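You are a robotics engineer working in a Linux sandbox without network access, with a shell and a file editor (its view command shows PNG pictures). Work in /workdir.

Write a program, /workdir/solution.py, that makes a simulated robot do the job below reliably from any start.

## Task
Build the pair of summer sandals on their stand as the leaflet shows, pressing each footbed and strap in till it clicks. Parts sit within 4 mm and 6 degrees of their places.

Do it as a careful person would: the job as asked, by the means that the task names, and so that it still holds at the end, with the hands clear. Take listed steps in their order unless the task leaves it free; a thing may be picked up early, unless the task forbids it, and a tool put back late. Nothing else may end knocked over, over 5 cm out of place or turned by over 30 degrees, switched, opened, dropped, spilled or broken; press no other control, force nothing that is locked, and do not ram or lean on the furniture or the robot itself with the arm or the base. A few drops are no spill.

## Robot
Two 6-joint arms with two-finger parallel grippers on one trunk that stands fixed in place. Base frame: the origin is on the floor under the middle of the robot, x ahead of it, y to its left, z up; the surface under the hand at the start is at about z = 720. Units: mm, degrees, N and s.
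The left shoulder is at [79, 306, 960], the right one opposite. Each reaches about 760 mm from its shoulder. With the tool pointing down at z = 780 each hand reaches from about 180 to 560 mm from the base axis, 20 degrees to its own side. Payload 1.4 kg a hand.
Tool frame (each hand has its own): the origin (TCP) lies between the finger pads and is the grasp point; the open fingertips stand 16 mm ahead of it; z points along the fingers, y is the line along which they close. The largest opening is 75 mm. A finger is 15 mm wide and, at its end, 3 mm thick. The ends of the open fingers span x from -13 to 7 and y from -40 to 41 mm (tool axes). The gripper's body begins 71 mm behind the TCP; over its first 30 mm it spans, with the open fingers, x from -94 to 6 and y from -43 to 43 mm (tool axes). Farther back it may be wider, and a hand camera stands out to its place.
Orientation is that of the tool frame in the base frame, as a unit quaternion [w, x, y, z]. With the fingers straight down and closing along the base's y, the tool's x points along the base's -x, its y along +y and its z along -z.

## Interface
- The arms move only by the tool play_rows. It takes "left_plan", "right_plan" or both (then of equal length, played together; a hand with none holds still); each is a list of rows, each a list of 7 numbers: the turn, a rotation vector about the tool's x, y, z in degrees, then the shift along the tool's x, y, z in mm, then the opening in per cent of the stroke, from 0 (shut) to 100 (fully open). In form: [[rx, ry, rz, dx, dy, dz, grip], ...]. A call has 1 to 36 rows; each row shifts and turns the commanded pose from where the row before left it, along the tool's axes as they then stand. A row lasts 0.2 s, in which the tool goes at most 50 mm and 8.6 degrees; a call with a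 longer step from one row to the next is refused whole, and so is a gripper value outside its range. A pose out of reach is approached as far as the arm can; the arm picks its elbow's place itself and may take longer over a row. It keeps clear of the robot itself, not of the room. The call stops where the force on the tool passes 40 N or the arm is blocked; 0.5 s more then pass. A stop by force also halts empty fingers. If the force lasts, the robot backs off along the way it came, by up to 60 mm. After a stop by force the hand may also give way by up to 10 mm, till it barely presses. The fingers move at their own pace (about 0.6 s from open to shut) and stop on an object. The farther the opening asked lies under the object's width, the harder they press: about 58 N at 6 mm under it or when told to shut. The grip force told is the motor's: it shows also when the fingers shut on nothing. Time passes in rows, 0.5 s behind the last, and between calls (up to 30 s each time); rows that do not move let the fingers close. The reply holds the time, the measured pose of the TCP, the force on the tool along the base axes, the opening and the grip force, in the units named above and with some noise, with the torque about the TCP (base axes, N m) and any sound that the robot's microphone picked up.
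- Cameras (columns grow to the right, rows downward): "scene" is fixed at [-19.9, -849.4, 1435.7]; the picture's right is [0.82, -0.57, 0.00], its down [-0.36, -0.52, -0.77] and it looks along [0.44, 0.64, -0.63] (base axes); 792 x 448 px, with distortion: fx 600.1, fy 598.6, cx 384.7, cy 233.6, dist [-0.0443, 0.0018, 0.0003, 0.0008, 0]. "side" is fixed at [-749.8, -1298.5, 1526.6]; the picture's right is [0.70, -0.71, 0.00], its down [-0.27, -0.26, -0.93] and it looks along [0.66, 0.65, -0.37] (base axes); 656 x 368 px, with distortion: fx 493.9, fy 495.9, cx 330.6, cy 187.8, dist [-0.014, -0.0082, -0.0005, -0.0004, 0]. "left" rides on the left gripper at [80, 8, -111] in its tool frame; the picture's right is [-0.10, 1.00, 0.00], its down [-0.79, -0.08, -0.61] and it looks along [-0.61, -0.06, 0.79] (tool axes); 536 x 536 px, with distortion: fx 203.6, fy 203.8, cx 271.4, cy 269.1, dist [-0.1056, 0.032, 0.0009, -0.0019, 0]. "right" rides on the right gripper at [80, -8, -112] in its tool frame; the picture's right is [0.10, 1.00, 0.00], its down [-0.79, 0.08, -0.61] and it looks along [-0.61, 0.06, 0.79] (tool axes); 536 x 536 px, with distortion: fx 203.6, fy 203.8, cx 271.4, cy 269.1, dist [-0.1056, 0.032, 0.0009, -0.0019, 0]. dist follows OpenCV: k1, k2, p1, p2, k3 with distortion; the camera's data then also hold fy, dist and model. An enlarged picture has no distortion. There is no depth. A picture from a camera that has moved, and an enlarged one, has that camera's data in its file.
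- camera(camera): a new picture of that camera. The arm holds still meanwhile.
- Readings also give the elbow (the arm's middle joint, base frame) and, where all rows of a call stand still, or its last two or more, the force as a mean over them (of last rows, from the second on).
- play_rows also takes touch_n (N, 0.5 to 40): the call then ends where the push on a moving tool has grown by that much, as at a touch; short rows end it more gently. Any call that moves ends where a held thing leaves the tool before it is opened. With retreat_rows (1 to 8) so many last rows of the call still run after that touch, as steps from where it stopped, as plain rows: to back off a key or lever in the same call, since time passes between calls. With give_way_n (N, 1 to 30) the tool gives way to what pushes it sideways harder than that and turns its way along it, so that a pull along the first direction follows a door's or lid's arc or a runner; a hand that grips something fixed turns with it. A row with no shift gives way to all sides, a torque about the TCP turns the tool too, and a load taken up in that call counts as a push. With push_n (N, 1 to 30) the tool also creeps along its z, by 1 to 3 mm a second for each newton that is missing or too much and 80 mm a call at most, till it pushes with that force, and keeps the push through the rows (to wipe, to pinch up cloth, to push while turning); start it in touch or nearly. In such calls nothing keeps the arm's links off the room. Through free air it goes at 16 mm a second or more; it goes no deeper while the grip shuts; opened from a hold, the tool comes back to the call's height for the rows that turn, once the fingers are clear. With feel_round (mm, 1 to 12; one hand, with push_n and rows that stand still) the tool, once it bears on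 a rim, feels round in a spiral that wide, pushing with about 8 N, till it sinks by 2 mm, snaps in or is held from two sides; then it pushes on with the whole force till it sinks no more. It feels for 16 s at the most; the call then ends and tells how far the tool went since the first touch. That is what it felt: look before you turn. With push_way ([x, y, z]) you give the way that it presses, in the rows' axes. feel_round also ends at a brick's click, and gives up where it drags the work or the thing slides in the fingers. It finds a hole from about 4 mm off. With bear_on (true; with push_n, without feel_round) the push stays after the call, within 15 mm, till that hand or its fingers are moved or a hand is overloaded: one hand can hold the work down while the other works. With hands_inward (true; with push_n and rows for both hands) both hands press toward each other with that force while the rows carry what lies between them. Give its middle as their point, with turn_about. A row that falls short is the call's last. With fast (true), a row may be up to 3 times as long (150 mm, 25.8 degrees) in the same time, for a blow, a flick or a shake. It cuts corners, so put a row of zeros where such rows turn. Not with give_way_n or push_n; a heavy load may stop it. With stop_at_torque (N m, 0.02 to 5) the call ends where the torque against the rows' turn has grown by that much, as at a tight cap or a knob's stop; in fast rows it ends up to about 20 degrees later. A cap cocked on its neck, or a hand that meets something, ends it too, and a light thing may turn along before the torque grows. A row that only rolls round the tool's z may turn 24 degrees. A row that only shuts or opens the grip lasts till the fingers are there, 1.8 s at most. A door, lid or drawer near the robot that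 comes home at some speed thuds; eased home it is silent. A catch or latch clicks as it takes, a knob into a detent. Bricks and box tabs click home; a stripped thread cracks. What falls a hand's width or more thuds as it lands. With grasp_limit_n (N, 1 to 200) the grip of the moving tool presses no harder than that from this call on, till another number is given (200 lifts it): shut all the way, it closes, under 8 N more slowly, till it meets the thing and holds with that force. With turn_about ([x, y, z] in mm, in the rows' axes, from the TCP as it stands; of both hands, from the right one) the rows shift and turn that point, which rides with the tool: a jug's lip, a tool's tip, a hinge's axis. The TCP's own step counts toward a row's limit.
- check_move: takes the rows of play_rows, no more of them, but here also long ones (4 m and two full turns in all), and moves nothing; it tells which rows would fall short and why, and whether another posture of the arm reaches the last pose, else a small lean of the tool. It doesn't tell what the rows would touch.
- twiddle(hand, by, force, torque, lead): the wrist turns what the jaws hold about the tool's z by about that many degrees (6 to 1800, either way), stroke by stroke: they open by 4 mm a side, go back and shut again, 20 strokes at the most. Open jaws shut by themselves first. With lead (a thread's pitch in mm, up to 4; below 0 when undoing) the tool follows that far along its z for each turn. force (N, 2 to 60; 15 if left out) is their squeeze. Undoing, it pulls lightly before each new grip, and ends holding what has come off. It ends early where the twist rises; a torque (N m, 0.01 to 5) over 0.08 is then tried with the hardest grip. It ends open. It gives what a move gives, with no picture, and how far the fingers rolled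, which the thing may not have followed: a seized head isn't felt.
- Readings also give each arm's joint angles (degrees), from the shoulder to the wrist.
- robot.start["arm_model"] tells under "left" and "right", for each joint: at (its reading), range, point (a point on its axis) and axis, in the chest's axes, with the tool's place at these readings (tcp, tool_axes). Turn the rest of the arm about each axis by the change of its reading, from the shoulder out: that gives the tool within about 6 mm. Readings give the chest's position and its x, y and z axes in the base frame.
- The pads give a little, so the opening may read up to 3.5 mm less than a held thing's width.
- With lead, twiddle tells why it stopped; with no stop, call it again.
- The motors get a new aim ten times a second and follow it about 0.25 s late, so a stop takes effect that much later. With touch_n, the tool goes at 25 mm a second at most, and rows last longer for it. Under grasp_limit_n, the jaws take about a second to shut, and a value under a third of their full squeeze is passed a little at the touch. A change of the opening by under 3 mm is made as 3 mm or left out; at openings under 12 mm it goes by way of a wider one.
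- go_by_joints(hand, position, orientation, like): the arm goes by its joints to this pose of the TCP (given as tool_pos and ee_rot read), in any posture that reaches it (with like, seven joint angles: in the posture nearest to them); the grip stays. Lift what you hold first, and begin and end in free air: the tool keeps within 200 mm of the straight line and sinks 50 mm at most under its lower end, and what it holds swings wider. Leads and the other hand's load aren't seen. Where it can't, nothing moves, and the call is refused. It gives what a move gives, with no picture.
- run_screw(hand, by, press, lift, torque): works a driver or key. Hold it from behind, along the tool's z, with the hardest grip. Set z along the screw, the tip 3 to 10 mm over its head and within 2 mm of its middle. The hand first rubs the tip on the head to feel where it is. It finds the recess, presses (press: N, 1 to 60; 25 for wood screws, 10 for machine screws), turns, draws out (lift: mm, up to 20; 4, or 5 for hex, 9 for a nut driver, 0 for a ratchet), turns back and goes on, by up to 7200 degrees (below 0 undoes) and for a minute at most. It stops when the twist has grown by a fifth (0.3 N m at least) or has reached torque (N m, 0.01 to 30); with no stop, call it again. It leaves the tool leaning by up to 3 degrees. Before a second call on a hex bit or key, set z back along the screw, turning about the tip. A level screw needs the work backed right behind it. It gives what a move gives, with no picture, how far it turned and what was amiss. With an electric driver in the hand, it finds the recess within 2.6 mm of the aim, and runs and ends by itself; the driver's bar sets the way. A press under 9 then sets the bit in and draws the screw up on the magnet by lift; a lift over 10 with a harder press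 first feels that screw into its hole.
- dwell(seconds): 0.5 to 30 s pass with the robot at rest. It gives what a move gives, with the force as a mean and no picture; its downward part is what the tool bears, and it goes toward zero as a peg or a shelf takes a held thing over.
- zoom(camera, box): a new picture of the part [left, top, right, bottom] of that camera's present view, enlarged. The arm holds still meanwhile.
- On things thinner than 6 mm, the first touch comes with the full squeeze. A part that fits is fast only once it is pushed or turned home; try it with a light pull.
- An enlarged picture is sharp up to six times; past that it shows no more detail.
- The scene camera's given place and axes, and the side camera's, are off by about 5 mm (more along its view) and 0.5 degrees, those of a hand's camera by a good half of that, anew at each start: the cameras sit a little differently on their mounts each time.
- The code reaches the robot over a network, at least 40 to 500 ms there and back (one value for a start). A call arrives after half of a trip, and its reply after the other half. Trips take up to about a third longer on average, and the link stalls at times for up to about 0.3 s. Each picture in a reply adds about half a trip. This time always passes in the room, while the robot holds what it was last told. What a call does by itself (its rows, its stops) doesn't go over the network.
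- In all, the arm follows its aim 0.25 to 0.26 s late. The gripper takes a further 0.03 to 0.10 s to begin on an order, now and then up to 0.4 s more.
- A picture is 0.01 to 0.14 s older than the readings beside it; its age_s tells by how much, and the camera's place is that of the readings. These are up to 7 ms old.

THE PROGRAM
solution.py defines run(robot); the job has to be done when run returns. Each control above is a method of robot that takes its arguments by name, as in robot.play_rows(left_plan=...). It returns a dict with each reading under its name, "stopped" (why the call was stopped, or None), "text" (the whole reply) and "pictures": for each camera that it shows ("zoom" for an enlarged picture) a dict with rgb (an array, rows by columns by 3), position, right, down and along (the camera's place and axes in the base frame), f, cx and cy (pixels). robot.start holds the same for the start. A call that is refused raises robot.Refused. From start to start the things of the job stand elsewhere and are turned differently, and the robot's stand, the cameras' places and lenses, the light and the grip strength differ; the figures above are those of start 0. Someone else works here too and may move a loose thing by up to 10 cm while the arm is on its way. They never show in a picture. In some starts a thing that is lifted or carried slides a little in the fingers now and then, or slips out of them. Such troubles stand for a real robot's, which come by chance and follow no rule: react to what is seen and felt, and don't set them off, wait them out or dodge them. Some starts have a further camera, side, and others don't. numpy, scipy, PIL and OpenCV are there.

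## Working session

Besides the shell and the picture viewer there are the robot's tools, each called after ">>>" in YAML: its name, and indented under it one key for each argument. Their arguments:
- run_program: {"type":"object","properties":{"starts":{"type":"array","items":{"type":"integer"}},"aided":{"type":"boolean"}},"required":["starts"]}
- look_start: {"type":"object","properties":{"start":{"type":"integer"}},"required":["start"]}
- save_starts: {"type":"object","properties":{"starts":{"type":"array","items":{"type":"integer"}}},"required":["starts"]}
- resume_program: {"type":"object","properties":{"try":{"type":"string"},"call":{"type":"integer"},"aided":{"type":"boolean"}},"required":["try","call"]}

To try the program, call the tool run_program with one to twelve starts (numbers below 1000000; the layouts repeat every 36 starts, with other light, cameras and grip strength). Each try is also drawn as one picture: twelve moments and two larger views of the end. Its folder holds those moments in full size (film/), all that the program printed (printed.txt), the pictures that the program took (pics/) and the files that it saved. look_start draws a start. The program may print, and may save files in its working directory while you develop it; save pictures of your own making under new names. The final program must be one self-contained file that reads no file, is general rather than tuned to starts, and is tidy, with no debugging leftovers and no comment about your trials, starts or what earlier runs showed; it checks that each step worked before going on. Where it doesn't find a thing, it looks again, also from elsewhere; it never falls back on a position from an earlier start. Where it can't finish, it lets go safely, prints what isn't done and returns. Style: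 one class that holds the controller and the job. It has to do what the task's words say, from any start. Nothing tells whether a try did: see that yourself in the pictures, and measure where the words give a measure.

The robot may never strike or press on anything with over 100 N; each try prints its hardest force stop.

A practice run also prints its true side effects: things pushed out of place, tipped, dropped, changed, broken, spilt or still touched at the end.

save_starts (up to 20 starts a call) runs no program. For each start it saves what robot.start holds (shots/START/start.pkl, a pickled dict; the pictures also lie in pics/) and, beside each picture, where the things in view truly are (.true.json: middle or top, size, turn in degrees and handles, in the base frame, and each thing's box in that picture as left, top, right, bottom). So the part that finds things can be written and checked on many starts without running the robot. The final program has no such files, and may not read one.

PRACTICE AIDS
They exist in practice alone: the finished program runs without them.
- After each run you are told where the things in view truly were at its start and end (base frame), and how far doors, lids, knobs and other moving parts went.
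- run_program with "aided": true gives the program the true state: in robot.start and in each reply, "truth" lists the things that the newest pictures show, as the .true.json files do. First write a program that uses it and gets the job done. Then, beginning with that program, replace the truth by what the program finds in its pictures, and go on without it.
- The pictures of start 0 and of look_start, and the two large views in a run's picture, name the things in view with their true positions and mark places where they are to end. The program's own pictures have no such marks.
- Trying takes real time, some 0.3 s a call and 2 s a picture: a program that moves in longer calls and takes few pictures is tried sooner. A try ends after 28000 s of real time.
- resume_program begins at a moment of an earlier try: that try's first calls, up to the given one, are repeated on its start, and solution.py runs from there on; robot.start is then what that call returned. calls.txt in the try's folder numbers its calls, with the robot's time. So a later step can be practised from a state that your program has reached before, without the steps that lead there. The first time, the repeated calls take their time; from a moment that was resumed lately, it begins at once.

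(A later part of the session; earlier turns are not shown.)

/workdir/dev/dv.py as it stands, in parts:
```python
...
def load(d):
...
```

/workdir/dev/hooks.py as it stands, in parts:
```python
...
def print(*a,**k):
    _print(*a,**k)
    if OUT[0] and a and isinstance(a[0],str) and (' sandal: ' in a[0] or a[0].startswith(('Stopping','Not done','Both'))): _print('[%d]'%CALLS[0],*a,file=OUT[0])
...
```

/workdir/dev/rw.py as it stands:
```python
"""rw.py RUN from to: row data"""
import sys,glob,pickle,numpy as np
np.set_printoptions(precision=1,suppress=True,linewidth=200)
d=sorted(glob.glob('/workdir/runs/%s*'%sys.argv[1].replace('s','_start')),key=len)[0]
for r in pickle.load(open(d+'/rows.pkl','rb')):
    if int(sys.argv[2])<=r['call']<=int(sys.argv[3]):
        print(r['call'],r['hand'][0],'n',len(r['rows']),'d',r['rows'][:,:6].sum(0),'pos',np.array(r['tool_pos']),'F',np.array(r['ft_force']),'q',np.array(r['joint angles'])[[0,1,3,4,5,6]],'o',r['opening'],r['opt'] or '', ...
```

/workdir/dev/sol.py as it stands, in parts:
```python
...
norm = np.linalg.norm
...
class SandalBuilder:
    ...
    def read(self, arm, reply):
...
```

View /workdir/runs/022_start25/film.png

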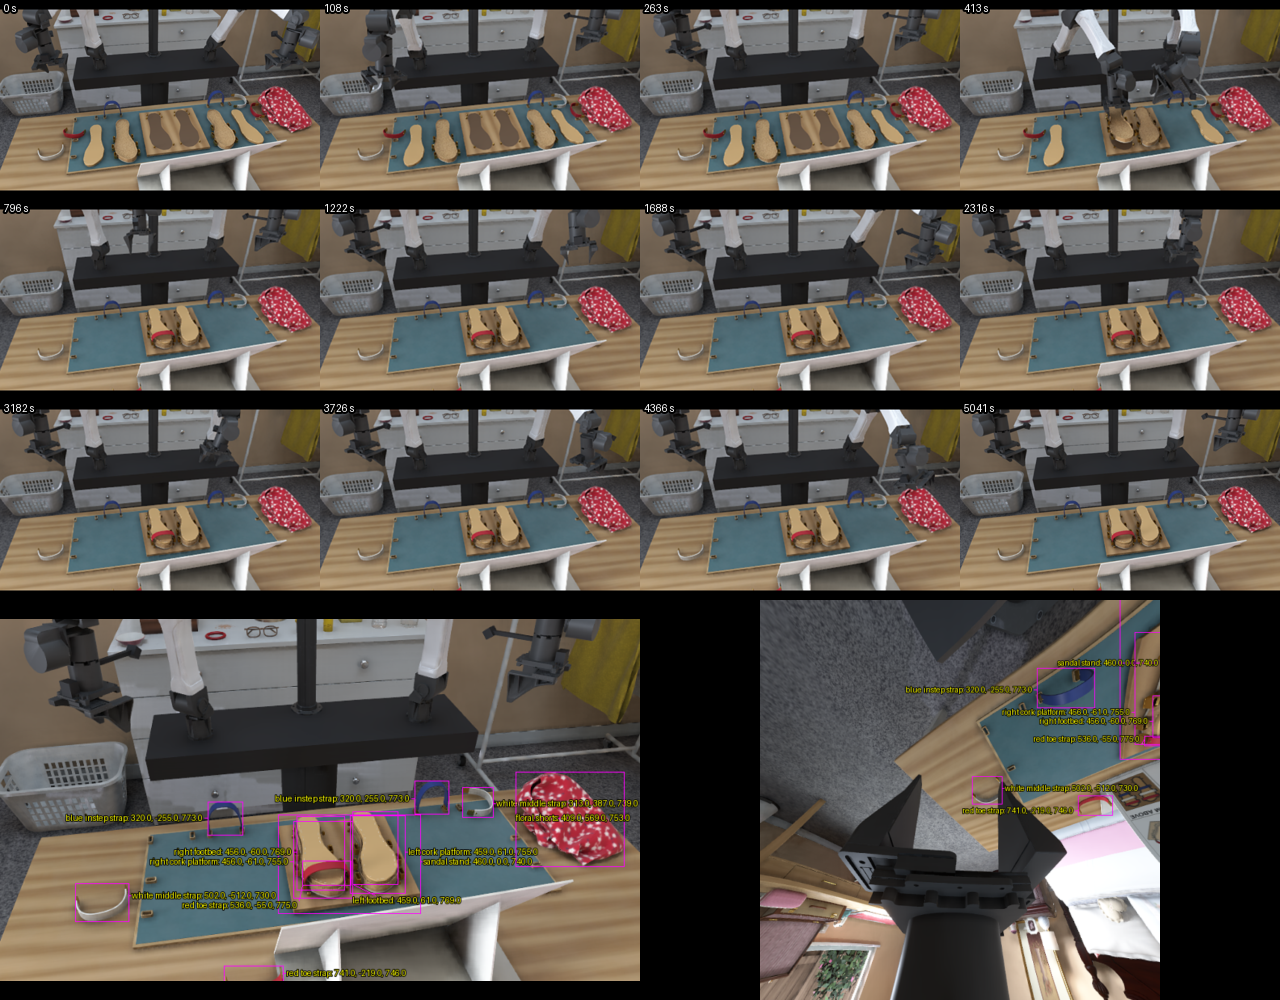

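```bash
cd /workdir; cat > dev/mv.py <<'E'
"""mv.py RUNNO: things that moved without being handled"""
import sys,glob,pickle,re,numpy as np
for d in sorted(glob.glob('/workdir/runs/%s*'%sys.argv[1])):
    try: L=pickle.load(open(d+'/fits.pkl','rb'))
    except: continue
    takes=[(int(m[1]),m[2]) for m in re.finditer(r'\[(\d+) t=\d+\] TAKE \w+ (\w+ \w+)',open(d+'/log.txt').read())]
    last={};out=[]
    for f in L:
        for t in f['truth']:
            w=t['name'].split();n=w[0]+' '+w[-1];c=np.array(t['centre']);old=last.setdefault(n,[])
            if not any(np.linalg.norm(c-o)<6 for o in old):
                cur=[x[1] for x in takes if x[0]<=f['call']][-1:]
                if len(old)>=(2 if 'strap' in n else 1) and (cur!=[n] or f['call']-max(x[0] for x in takes if x[0]<=f['call'])<4): out.append('%d %s %s->%s'%(f['call'],n,min(old,key=lambda o:np.linalg.norm(c-o)).astype(int),c.astype(int)))
                old.append(c)
    print(d.split('/')[-1],*out,sep='\n   ')
E
python3 dev/mv.py 022; python3 dev/lg.py 022s25 200 430 | cut -c1-250 | grep -A3 -E 'platform right|PRESS'; python3 - <<'E'
import pickle
L=pickle.load(open('/workdir/runs/022_start25/fits.pkl','rb'));p=None
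for f in L:
    for t in f['truth']:
        if t['name']=='right cork platform' and (t['centre'],t['yaw'])!=p: p=t['centre'],t['yaw'];print(f['call'],p)
E
```

```text
022_start0
   371 red strap [415  91 774]->[413  94 739]
022_start12
022_start2
   377 red strap [ 286 -430  769]->[ 287 -430  739]
   521 white strap [381 177 768]->[382 181 739]
022_start22
   153 right platform [ 375 -145  786]->[ 375 -143  761]
   233 left platform [ 490 -326  766]->[ 497 -329  741]
   271 left platform [ 434 -298  757]->[ 443 -302  741]
   353 blue strap [ 328 -357  773]->[ 370 -354  742]
   361 left platform [ 339 -379  770]->[ 349 -377  766]
   361 blue strap [ 370 -354  742]->[ 377 -356  742]
   438 right footbed [486 180 771]->[483 179 735]
   519 left footbed [ 429 -409  765]->[ 440 -413  744]
   601 red strap [385  79 772]->[381  79 739]
   625 red strap [536 146 773]->[537 147 739]
   647 red strap [508 230 777]->[504 230 739]
   863 white strap [545 110 772]->[543 108 739]
   1017 blue strap [355 136 776]->[355 135 739]
022_start25
022_start30
   161 left platform [393  23 785]->[395  19 755]
   392 red strap [385 254 774]->[386 255 739]
022_start5
   155 left platform [481 227 741]->[461 224 741]
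   232 right platform [ 381 -159  772]->[ 379 -158  741]
   303 left footbed [319  95 769]->[315  96 735]
022_start9
   385 red strap [323 116 771]->[321 114 739]
   460 red strap [304  90 766]->[304  91 739]
   544 white strap [387  93 768]->[384  97 739]
   569 white strap [382 160 772]->[382 161 739]
[216 t=399] PUT right right platform right opening 53.6 toolz [3. -0. -10.] cost 0 q [35. 41. 98. 25. 100. 34.] r:rp.68/100 r:rp.68/100 r:ST.96/28 l:rp.44/208!3 l:rp.46/211!5 l:ST.91/71 r:ST.95/28 l:ST.92/70 r:rp.67/101 r:rp.66/98 l:rp.43/211 l:rp.52
[247 t=433] TAKE left right footbed at [488. 330.9 732.1] w 44.5 toolz [4. -0. -9.] cost 2.7 q [-5. 37. 113. 10. 87. -3.] l:rf.90/91 s1.0(2) s0.7(1) s1.0(1) l:rf.91/54
[260 t=460] PUT left right footbed right opening 43.7 toolz [4. -0. -9.] cost 0 q [47. 57. 63. 44. 104. 46.] l:rf.81/35!4 l:ST.78/44 r:rf.89/39!3 r:ST.82/69 l:rp.77/95 r:rp.64/115 r:rp.69/126 l:rf.69/33 l:rf.77/34 r:rf.93/38 s1.0(4) l:rp.82/79 r:rp.6
[311 t=512] PRESS right footbed [[0 -20 12]] r:ST.97/56 r:rf.92/37 s1.2(1) [323] HEARD snap [[1.0, 0.7, 16.9]] clicked True
[325 t=544] TAKE right left footbed at [477.3 -338.9 732.1] w 44.5 toolz [4. 0. -9.] cost 2.7 q [-4. 35. 115. 6. 89. -7.] r:lf.92/94 s1.3(2) s0.9(1) s1.6(1) r:lf.80/56
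[337 t=561] PUT right left footbed left opening 43.7 toolz [4. -0. -9.] cost 0 q [48. 57. 63. 42. 107. 44.] r:lf.79/34 r:ST.88/35 l:lf.77/30 l:ST.99/27 r:lp.85/88 l:lp.62/104 l:lp.64/105 r:lf.80/34 l:lf.77/31 s0.9(3) r:lp.79/71 l:lp.56/113 l:lp.65/10
[371 t=600] PRESS left footbed [[0 -20 12]] l:ST.81/61 l:lf.82/44 s1.6(1) [382] HEARD snap [[-0.1, 0.0, 16.7]] clicked True
[384 t=628] TAKE left red strap at [400. 444.7 738.8] w 2.6 toolz [1. -0. -10.] cost 3.2 q [-17. 39. 108. 27. 88. -25.] l:rs.80/140 s0.7(2) s0.9(1) s1.2(1) l:rs.81/130
[396 t=647] PUT left red strap right opening 2.8 toolz [10. 1. -2.] cost 5.2 q [47. 64. 101. -61. 141. 105.] l:rs.80/115 l:ST.00/0 r:rs.90/87 r:ST.00/0 l:rp.63/77 l:rp.64/77 r:rp.66/71 r:rp.71/63!5 l:rs.80/115 r:rs.87/93 s1.1(4) l:rp.64/60 l:rp.67/61
[429 t=691] PRESS red strap [[0. 0. 34.8]]
1 ([490.0, -211.0, 741.0], -90.0)
183 ([489.0, -211.0, 778.0], -90.0)
193 ([472.0, -107.0, 763.0], -95.0)
216 ([471.0, -108.0, 800.0], -95.0)
218 ([462.0, -61.0, 794.0], -89.0)
231 ([459.0, -61.0, 769.0], -90.0)
232 ([460.0, -61.0, 769.0], -90.0)
238 ([460.0, -62.0, 756.0], -90.0)
240 ([460.0, -62.0, 755.0], -90.0)
283 ([456.0, -62.0, 755.0], -90.0)
292 ([455.0, -60.0, 755.0], -89.0)
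301 ([456.0, -61.0, 755.0], -89.0)
```

```bash
cd /workdir; python3 dev/lg.py 022s25 260 311 | cut -c1-1500; python3 dev/rw.py 022s25 272 304 | cut -c1-150; python3 dev/lg.py 022s5 140 175 | cut -c1-400
```

```text
 l:rf.91/54
[260 t=460] PUT left right footbed right opening 43.7 toolz [4. -0. -9.] cost 0 q [47. 57. 63. 44. 104. 46.] l:rf.81/35!4 l:ST.78/44 r:rf.89/39!3 r:ST.82/69 l:rp.77/95 r:rp.64/115 r:rp.69/126 l:rf.69/33 l:rf.77/34 r:rf.93/38 s1.0(4) l:rp.82/79 r:rp.68/112 r:rp.71/118 l:rf.64/28 l:rf.67/30!4 r:rf.90/43 s0.9(1) l:rp.51/81 l:rp.76/85!3 r:rp.63/124 r:rp.63/124 l:rf.61/30 l:rf.62/30!3 r:rf.93/44 in:False [0.2 0.5 0.6 0.6 5. 4. ] s2.6(4) l:rp.72/82 r:rp.63/112 r:rp.69/118 l:rf.64/28 l:rf.60/29!3 r:rf.87/43 s1.0(4) l:rp.73/84 r:rp.61/147 r:rp.63/146 l:rf.60/29 l:rf.64/27!3 r:rf.94/42 in:True [-0.1 0. 0.1 0.5 1.5 2.4] s2.1(1) l:rf.91/41 r:rf.95/46 in:True [0.2 -0.1 -0.1 0.7 1. 2.7]
[311 t=512] PRESS right footbed [[0 -20 12]]
272 l n 3 d [ 0.3  0.1  0.1  8.8  1.2 18.1] pos [423.9 -70.3 798.1] F [ 2.2 -3.2 -0.3] q [ 46.5  55.8  63.7  44.5 103.9  46.1] o 43.7   
273 l n 1 d [ 0.1  0.2 -0.1  1.  -1.1  0.7] pos [423.  -70.1 796.9] F [0.3 0.1 0.1] q [ 46.6  55.8  63.8  44.4 104.   46.2] o 43.7   
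274 l n 1 d [ 0.1  0.1 -0.1  0.1 -1.2  0.2] pos [423.  -70.9 797.3] F [-1.1  0.3 -1. ] q [ 46.6  55.9  63.7  44.5 104.   46.2] o 43.7   
275 l n 1 d [ 0.1  0.1 -0.1  0.2 -0.7  0.4] pos [423.7 -73.3 798.6] F [ 0.9 -2.  -0.6] q [ 46.6  56.2  62.8  44.8 103.5  46.2] o 43.7   
276 l n 1 d [-0.2 -0.1 -0.   0.9  1.   1. ] pos [423.6 -72.6 797.3] F [-0.9  0.4  0.1] q [ 46.8  56.4  62.8  44.9 104.   46.3] o 43.7   
281 l n 1 d [-0.   0.4 -0.2 -0.1  0.5  0.5] pos [424.6 -72.5 796.9] F [ 1.5 -1.9 -0.1] q [ 46.5  56.4  62.8  44.8 103.6  46.6] o 43.7   
282 l n 4 d [-0.3  0.2  0.3  3.8  0.9  8.4] pos [424.1 -72.1 790.5] F [-1.3  0.3  0.3] q [ 46.6  57.2  62.8  44.4 103.8  46.5] o 43.7 {'touch_n': 8}  
287 l n 1 d [ 0.7  0.2  0.4  2.8  1.3 -7. ] pos [420.  -70.7 789.7] F [ 2.  -2.4 -0.5] q [ 46.6  56.1  65.1  42.9 103.1  46.2] o 43.7   
288 l n 1 d [ 0.  -0.1  0.1 -0.9 -0.2 -4.4] pos [418.8 -70.5 791.7] F [ 1.2  0.  -0.9] q [ 46.7  55.8  65.1  43.4 103.1  46.2] o 43.7   
289 l n 1 d [ 0.  -0.2 -0.  -1.2 -0.3 -2.8] pos [416.3 -69.3 792.8] F [ 1.1 -0.4 -0.6] q [ 46.8  55.6  65.1  44.2 103.3  46.2] o 43.7   
290 l n 1 d [ 0.4 -0.4 -0.2 -2.5 -1.1 -1.5] pos [416.9 -70.4 795.9] F [ 2.4 -3.5 -0.5] q [ 46.9  55.1  65.4  43.8 103.2  46. ] o 43.7   
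291 l n 1 d [ 0.1 -0.2 -0.2 -1.4 -0.3  0.4] pos [419.4 -68.7 794.8] F [ 0.7 -0.1  0.4] q [ 46.5  55.2  65.4  43.7 103.2  46. ] o 43.7   
296 l n 1 d [-0.2  0.3 -0.7 -1.2 -0.6 -0.6] pos [420.2 -69.7 798.2] F [-3.5  3.5 -0.7] q [ 46.5  55.2  64.6  44.4 103.3  46.6] o 43.7   
297 l n 1 d [-0.2  0.3 -0.3  0.2  0.2  1.3] pos [420.8 -70.8 800.3] F [-3.2  3.  -0.7] q [ 46.5  55.3  64.   44.9 103.1  46.9] o 43.7   
298 l n 1 d [-0.4  0.2 -0.   1.1  1.   2.5] pos [421.  -71.5 799.8] F [-1.   1.3 -0.9] q [ 46.5  55.7  63.4  45.4 103.1  47.1] o 43.7   
299 l n 1 d [-0.2  0.1  0.1  1.1  1.4  2.1] pos [420.4 -70.4 797.1] F [ 1.1 -0.9 -0.7] q [ 46.5  55.7  64.1  44.8 103.1  47.1] o 43.7   
300 l n 4 d [-0.2  0.1  0.2  3.2  1.1  9.2] pos [420.9 -70.3 789.1] F [-0.7  1.1  2.1] q [ 46.5  56.7  64.1  44.  103.3  47. ] o 43.7 {'touch_n': 8}  
 l:lp.68/108 l:lp.68/108
[144 t=275] PUT left left platform REST [456.7 227.2 729.5] opening 53.8 toolz [1. 0. -10.] cost 0 q [11. 39. 107. 27. 93. 29.] l:lp.65/106 l:lp.65/106 s0.3(2) l:lp.85/239
[155 t=290] TAKE left left platform at [456.6 226.4 729.7] w 53.4 toolz [5. 2. -8.] cost 4.0 q [20. 27. 135. -12. 111. 32.] l:lp.78/230 s0.8(1) s0.7(1) s4.6(1) l:lp.73/82
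[165 t=304] PUT left left platform left opening 54.6 toolz [0. -6. -8.] cost 0 q [19. 67. 52. 46. 58. -65.] l:lp.61/76 l:lp.61/77 l:ST.86/94 r:lp.74/246 r:ST.83/140 l:ST.86/94 r:ST.84/140
```

```bash
cd /workdir; python3 dev/lg.py 022s9 205 245 | cut -c1-300; python3 dev/rw.py 022s9 218 226 | cut -c1-150; for s in 9 22 5 2 0 30; do echo == $s; grep -E 'TAKE|PUT|sandal:' runs/022_start$s/log.txt | grep strap | sed -E 's/ t=[0-9]+//; s/ strap//; s/\.[0-9]//g; s/ +/ /g; s/\.//g; s/ q .*//' | cut -c1-100; done
```

```text
 l:lp.51/68 l:lp.51/69 r:lp.61/185 r:lp.65/185 l:ST.82/46 r:ST.87/53 l:lp.54/71 l:lp.52/72 r:lp.60/153 r:lp.56/165 in:True [0.2 0.3 -0.1 0.8 -0. -0.7] l:lp.74/212 r:lp.69/203 r:lp.69/202 in:True [-0. -0.2 -0.2 0.9 -0.2 -1.3]
[217 t=388] TAKE left right footbed at [377.9 221.1 734.7] w 44.5 toolz [-0. 0. -10.] cost 2.0 q [13. 36. 114. 31. 90. 14.] l:rf.86/90!3 s0.6(1) s1.0(1)
right sandal: the fingers missed the right footbed
[226 t=410] BACK OFF s0.6(1)
[231 t=416] LOCATE right footbed
[231 t=416] CONFIRM right footbed l:rf.03/95 l:rf.03/95 l:rf.02/87!3 l:rf.02/89!3 sure False
[236 t=425] OVERVIEW left [379 223]
FOUND right footbed [324.2 141.4 735.4] off truth [-1.5 -2.3 6.4]
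[243 t=429] CONFIRM right footbed l:rf.91/103!4
218 r n 30 d [  15.   -51.5  -56.5  -44.4 -192.  -245.7] pos [ 258.7 -458.5 1015.1] F [-0.2  1.6 -0.9] q [-39.4   1.3  94.6  78.8  89.    0.9] o 74.5 
219 l n 24 d [  0.5   0.4   4.2 -57.3 258.1  24.8] pos [350.8 217.9 802.3] F [ 1.3 -0.1 -1.1] q [ 13.4  28.4 112.   40.5  89.4  14.3] o 75.0   
221 l n 4 d [ 0.6  0.5 -0.5 -1.   2.4 29.6] pos [352.4 219.1 775.4] F [ 0.2 -0.4  1.5] q [ 12.8  32.2 113.5  34.9  88.8  13.8] o 61.9   
222 l n 1 d [-0.3  0.5 -0.1  0.8  2.   1.5] pos [350.7 221.9 773.2] F [-1.9  1.   0.2] q [ 12.4  32.7 113.4  35.2  88.8  13.6] o 61.9   
223 l n 4 d [-0.2  0.   0.  -0.8 -0.2 20.9] pos [350.6 221.4 752.7] F [-0.1  1.   0.3] q [ 12.6  36.1 113.8  31.7  89.   13.7] o 61.9 {'touch_n': 8}  
224 l n 1 d [ 0.1 -0.1  0.  -0.1  0.1  1. ] pos [351.  221.2 752.2] F [-0.7 -0.2 -0.1] q [ 12.6  36.2 113.8  31.5  89.   13.7] o 61.9   
225 l n 1 d [-0. -0.  0.  0.  0.  0.] pos [352.1 221.4 751.2] F [ 0.1 -0.3  1. ] q [ 12.5  36.2 114.   30.9  89.   13.6] o 0.0   
226 l n 1 d [-0. -0.  0.  0.  0.  0.] pos [351.2 221.6 750. ] F [ 1.  -0.2 -0.3] q [ 12.5  36.5 113.8  31.2  89.   13.6] o 63.0   
== 9
[360] TAKE left red at [280 320 738] w 2 toolz [ -1 -1 -10] cost 5
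[372] PUT left red REST [327 115 738] opening 4 toolz [ -2 -1 -10] cost 0
[385] TAKE left red at [327 115 739] w 2 toolz [ 0 3 -10] cost 5
[395] PUT left red right opening 5 toolz [10 -2 -2] cost 5
[438] TAKE right red at [ 200 -499 735] w 2 toolz [ -2 0 -10] cost 5
[448] PUT right red REST [296 80 738] opening 5 toolz [ 0 -1 -10] cost 0
[460] TAKE left red at [296 80 737] w 2 toolz [ 2 -5 -8] cost 4
[472] PUT left red left opening 3 toolz [ 8 -5 -4] cost 5
[515] TAKE right white at [ 391 -597 733] w 2 toolz [ 2 -3 -9] cost 4
[528] PUT right white REST [380 75 738] opening 2 toolz [ 1 4 -9] cost 0
[544] TAKE left white at [380 75 738] w 2 toolz [ -1 -1 -10] cost 4
[556] PUT left white REST [371 143 738] opening 5 toolz [ -1 0 -10] cost 0
[569] TAKE left white at [371 143 739 ] w 2 toolz [ 1 -6 -8] cost 4
[580] PUT left white left opening 4 toolz [ 8 -4 -5] cost 5
[626] TAKE left white at [207 271 748] w 2 toolz [-6 6 -6] cost 6
[640] PUT left white right opening 4 toolz [ 6 -5 -5] cost 1
[688] TAKE left blue at [206 141 745] w 19 toolz [ -0 0 -10] cost 2
[699] PUT left blue left opening 19 toolz [ 0 -0 -10] cost 0
[742] TAKE right blue at [ 204 -367 745] w 19 toolz [ -0 -3 -10] cost 2
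[755] PUT right blue right opening 19 toolz [ -0 2 -10] cost 0
== 22
[574] TAKE right red at [ 559 -527 738 ] w 2 toolz [ 2 -4 -9] cost 4
[587] PUT right red REST [372 65 739] opening 4 toolz [-2 4 -9] cost 0
[601] TAKE left red at [372 65 738] w 2 toolz [ 2 -7 -7] cost 5
[613] PUT left red REST [535 130 739] opening 4 toolz [ 6 -3 -7] cost 0
[625] TAKE left red at [535 131 739] w 2 toolz [ 6 -4 -7] cost 7
[634] PUT left red REST [495 210 739] opening 5 toolz [ 2 -6 -7] cost 0
[647] TAKE left red at [497 212 739] w 2 toolz [ 3 -8 -6] cost 8
[657] PUT left red left opening 4 toolz [ 5 -3 -8] cost 3
left sandal: the red can't be put down as it is held
[670] PUT left red left opening 3 toolz [ 5 -3 -8] cost 5
[714] TAKE left red at [497 310 745] w 19 toolz [ 3 0 -10] cost 2
[727] PUT left red right opening 19 toolz [ -0 -3 -10] cost 0
[775] TAKE right white at [ 392 -586 735] w 2 toolz [ -2 0 -10] cost 7
[790] PUT right white right opening 4 toolz [10 1 -2] cost 5
[834] TAKE left white at [349 321 739] w 2 toolz [ -3 1 -10] cost 7
[849] PUT left white REST [551 102 738] opening 5 toolz [ 1 1 -10] cost 0
[863] TAKE left white at [551 102 738] w 2 toolz [ 4 6 -7] cost 5
[873] PUT left white left opening 4 toolz [ 7 -5 -5] cost 3
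[917] TAKE right blue at [315 147 744] w 19 toolz [ 0 5 -9] cost 3
[932] PUT right blue right opening 19 toolz [ 0 5 -9] cost 0
[973] TAKE right blue at [ 312 -362 745] w 19 toolz [ 0 -0 -10] cost 2
left sandal: the blue isn't where it was
[995] TAKE right blue at [ 335 -359 741] w 2 toolz [ 3 1 -9] cost 4
[1004] PUT right blue REST [320 121 739] opening 3 toolz [ 3 2 -9] cost 0
[1017] TAKE left blue at [320 121 738] w 2 toolz [ 1 -2 -10] cost 3
[1028] PUT left blue left opening 3 toolz [ 9 -3 -1] cost 5
== 5
[419] TAKE left red at [248 283 728] w 2 toolz [ 3 1 -9] cost 3
[431] PUT left red right opening 2 toolz [ 1 -10 -1] cost 5
[432] PUT left red right opening 2 toolz [ 1 -10 -1] cost 5
[474] TAKE right red at [ 431 -420 738] w 2 toolz [ 2 1 -10] cost 3
[487] PUT right red left opening 2 toolz [ 3 10 -0] cost 0
[529] TAKE left white at [296 383 739] w 2 toolz [ 3 6 -7] cost 7
[540] PUT left white left opening 4 toolz [ 5 -7 -5] cost 2
left sandal: the white can't be put down as it is held
[554] PUT left white left opening 4 toolz [ 5 -7 -5] cost 3
[602] TAKE right white at [ 304 -395 736] w 2 toolz [ 0 1 -10] cost 3
[614] PUT right white right opening 3 toolz [ 1 10 -1] cost 5
[665] TAKE left blue at [ 309 -239 742] w 19 toolz [ 0 -7 -7] cost 4
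[680] PUT left blue left opening 19 toolz [ 7 0 -7] cost 0
[726] TAKE left blue at [309 267 742] w 19 toolz [ 0 -3 -10] cost 2
[738] PUT left blue right opening 19 toolz [ 3 -0 -10] cost 0
== 2
[348] TAKE right red at [ 375 -511 738] w 2 toolz [ -1 -2 -10] cost 5
[362] PUT right red REST [ 281 -424 738] opening 5 toolz [ 1 2 -10] cost 0
[377] TAKE right red at [ 281 -425 738] w 2 toolz [ 0 1 -10] cost 3
[389] PUT right red left opening 2 toolz [10 1 -1] cost 5
[432] TAKE left red at [431 338 744] w 19 toolz [ 7 0 -7] cost 4
[443] PUT left red right opening 19 toolz [-0 -7 -7] cost 0
[488] TAKE right white at [ 513 -586 731] w 2 toolz [ 2 -4 -9] cost 4
[502] PUT right white REST [357 177 738] opening 3 toolz [ 4 2 -9] cost 0
[521] TAKE left white at [358 179 737] w 2 toolz [ -1 -2 -10] cost 7
[533] PUT left white right opening 5 toolz [10 -2 -1] cost 2
[575] TAKE left white at [250 299 745] w 19 toolz [ 0 -3 -10] cost 2
[586] PUT left white left opening 19 toolz [ -0 -2 -10] cost 0
[633] TAKE left blue at [253 169 743] w 19 toolz [ 0 -3 -10] cost 2
[643] PUT left blue left opening 19 toolz [ -0 -3 -10] cost 0
[685] TAKE right blue at [ 262 -337 742] w 19 toolz [ 0 0 -10] cost 2
[696] PUT right blue right opening 19 toolz [ 0 -0 -10] cost 0
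== 0
[337] TAKE right red at [ 525 -526 738] w 2 toolz [ 1 0 -10] cost 4
[352] PUT right red REST [399 100 739] opening 4 toolz [ 4 2 -9] cost 0
[371] TAKE left red at [400 101 738] w 2 toolz [ -0 -3 -10] cost 3
[385] PUT left red right opening 2 toolz [10 -2 -1] cost 5
[494] TAKE left red at [483 329 743] w 19 toolz [ 7 0 -7] cost 4
[507] PUT left red left opening 19 toolz [-0 -8 -7] cost 0
[551] TAKE left white at [358 337 739] w 2 toolz [ 1 0 -10] cost 3
[564] PUT left white right opening 3 toolz [10 1 -0] cost 1
[613] TAKE right white at [ 310 -474 747] w 19 toolz [ 0 -5 -9] cost 3
[623] PUT right white left opening 19 toolz [ 0 5 -9] cost 0
[668] TAKE right blue at [302 159 742] w 19 toolz [ 0 5 -9] cost 3
[679] PUT right blue left opening 19 toolz [-0 5 -9] cost 0
[723] TAKE right blue at [ 309 -346 744] w 19 toolz [ 0 -0 -10] cost 2
[733] PUT right blue right opening 19 toolz [ -0 -0 -10] cost 0
== 30
[373] TAKE left red at [221 412 734 ] w 2 toolz [-3 -1 -9] cost 8
[382] PUT left red REST [379 243 738] opening 5 toolz [ 2 6 -8] cost 0
[392] TAKE left red at [380 243 738] w 2 toolz [ 1 -0 -10] cost 3
[402] PUT left red right opening 2 toolz [10 -1 -1] cost 5
[449] TAKE right red at [ 340 -506 730] w 2 toolz [ 1 0 -10] cost 3
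[460] PUT right red left opening 2 toolz [10 -1 -1] cost 5
[503] TAKE right white at [ 493 -471 735] w 2 toolz [ -0 -1 -10] cost 4
[517] PUT right white left opening 3 toolz [10 -3 0] cost 2
[562] TAKE left white at [324 431 741] w 2 toolz [ -3 0 -10] cost 7
[573] PUT left white right opening 5 toolz [10 -2 -1] cost 0
[617] TAKE right blue at [ 258 -255 744] w 19 toolz [ 0 3 -10] cost 2
[627] PUT right blue right opening 19 toolz [ 0 3 -10] cost 0
[667] TAKE left blue at [265 252 747 ] w 19 toolz [ -0 -3 -10] cost 2
[678] PUT left blue left opening 19 toolz [ -0 -2 -10] cost 0
```

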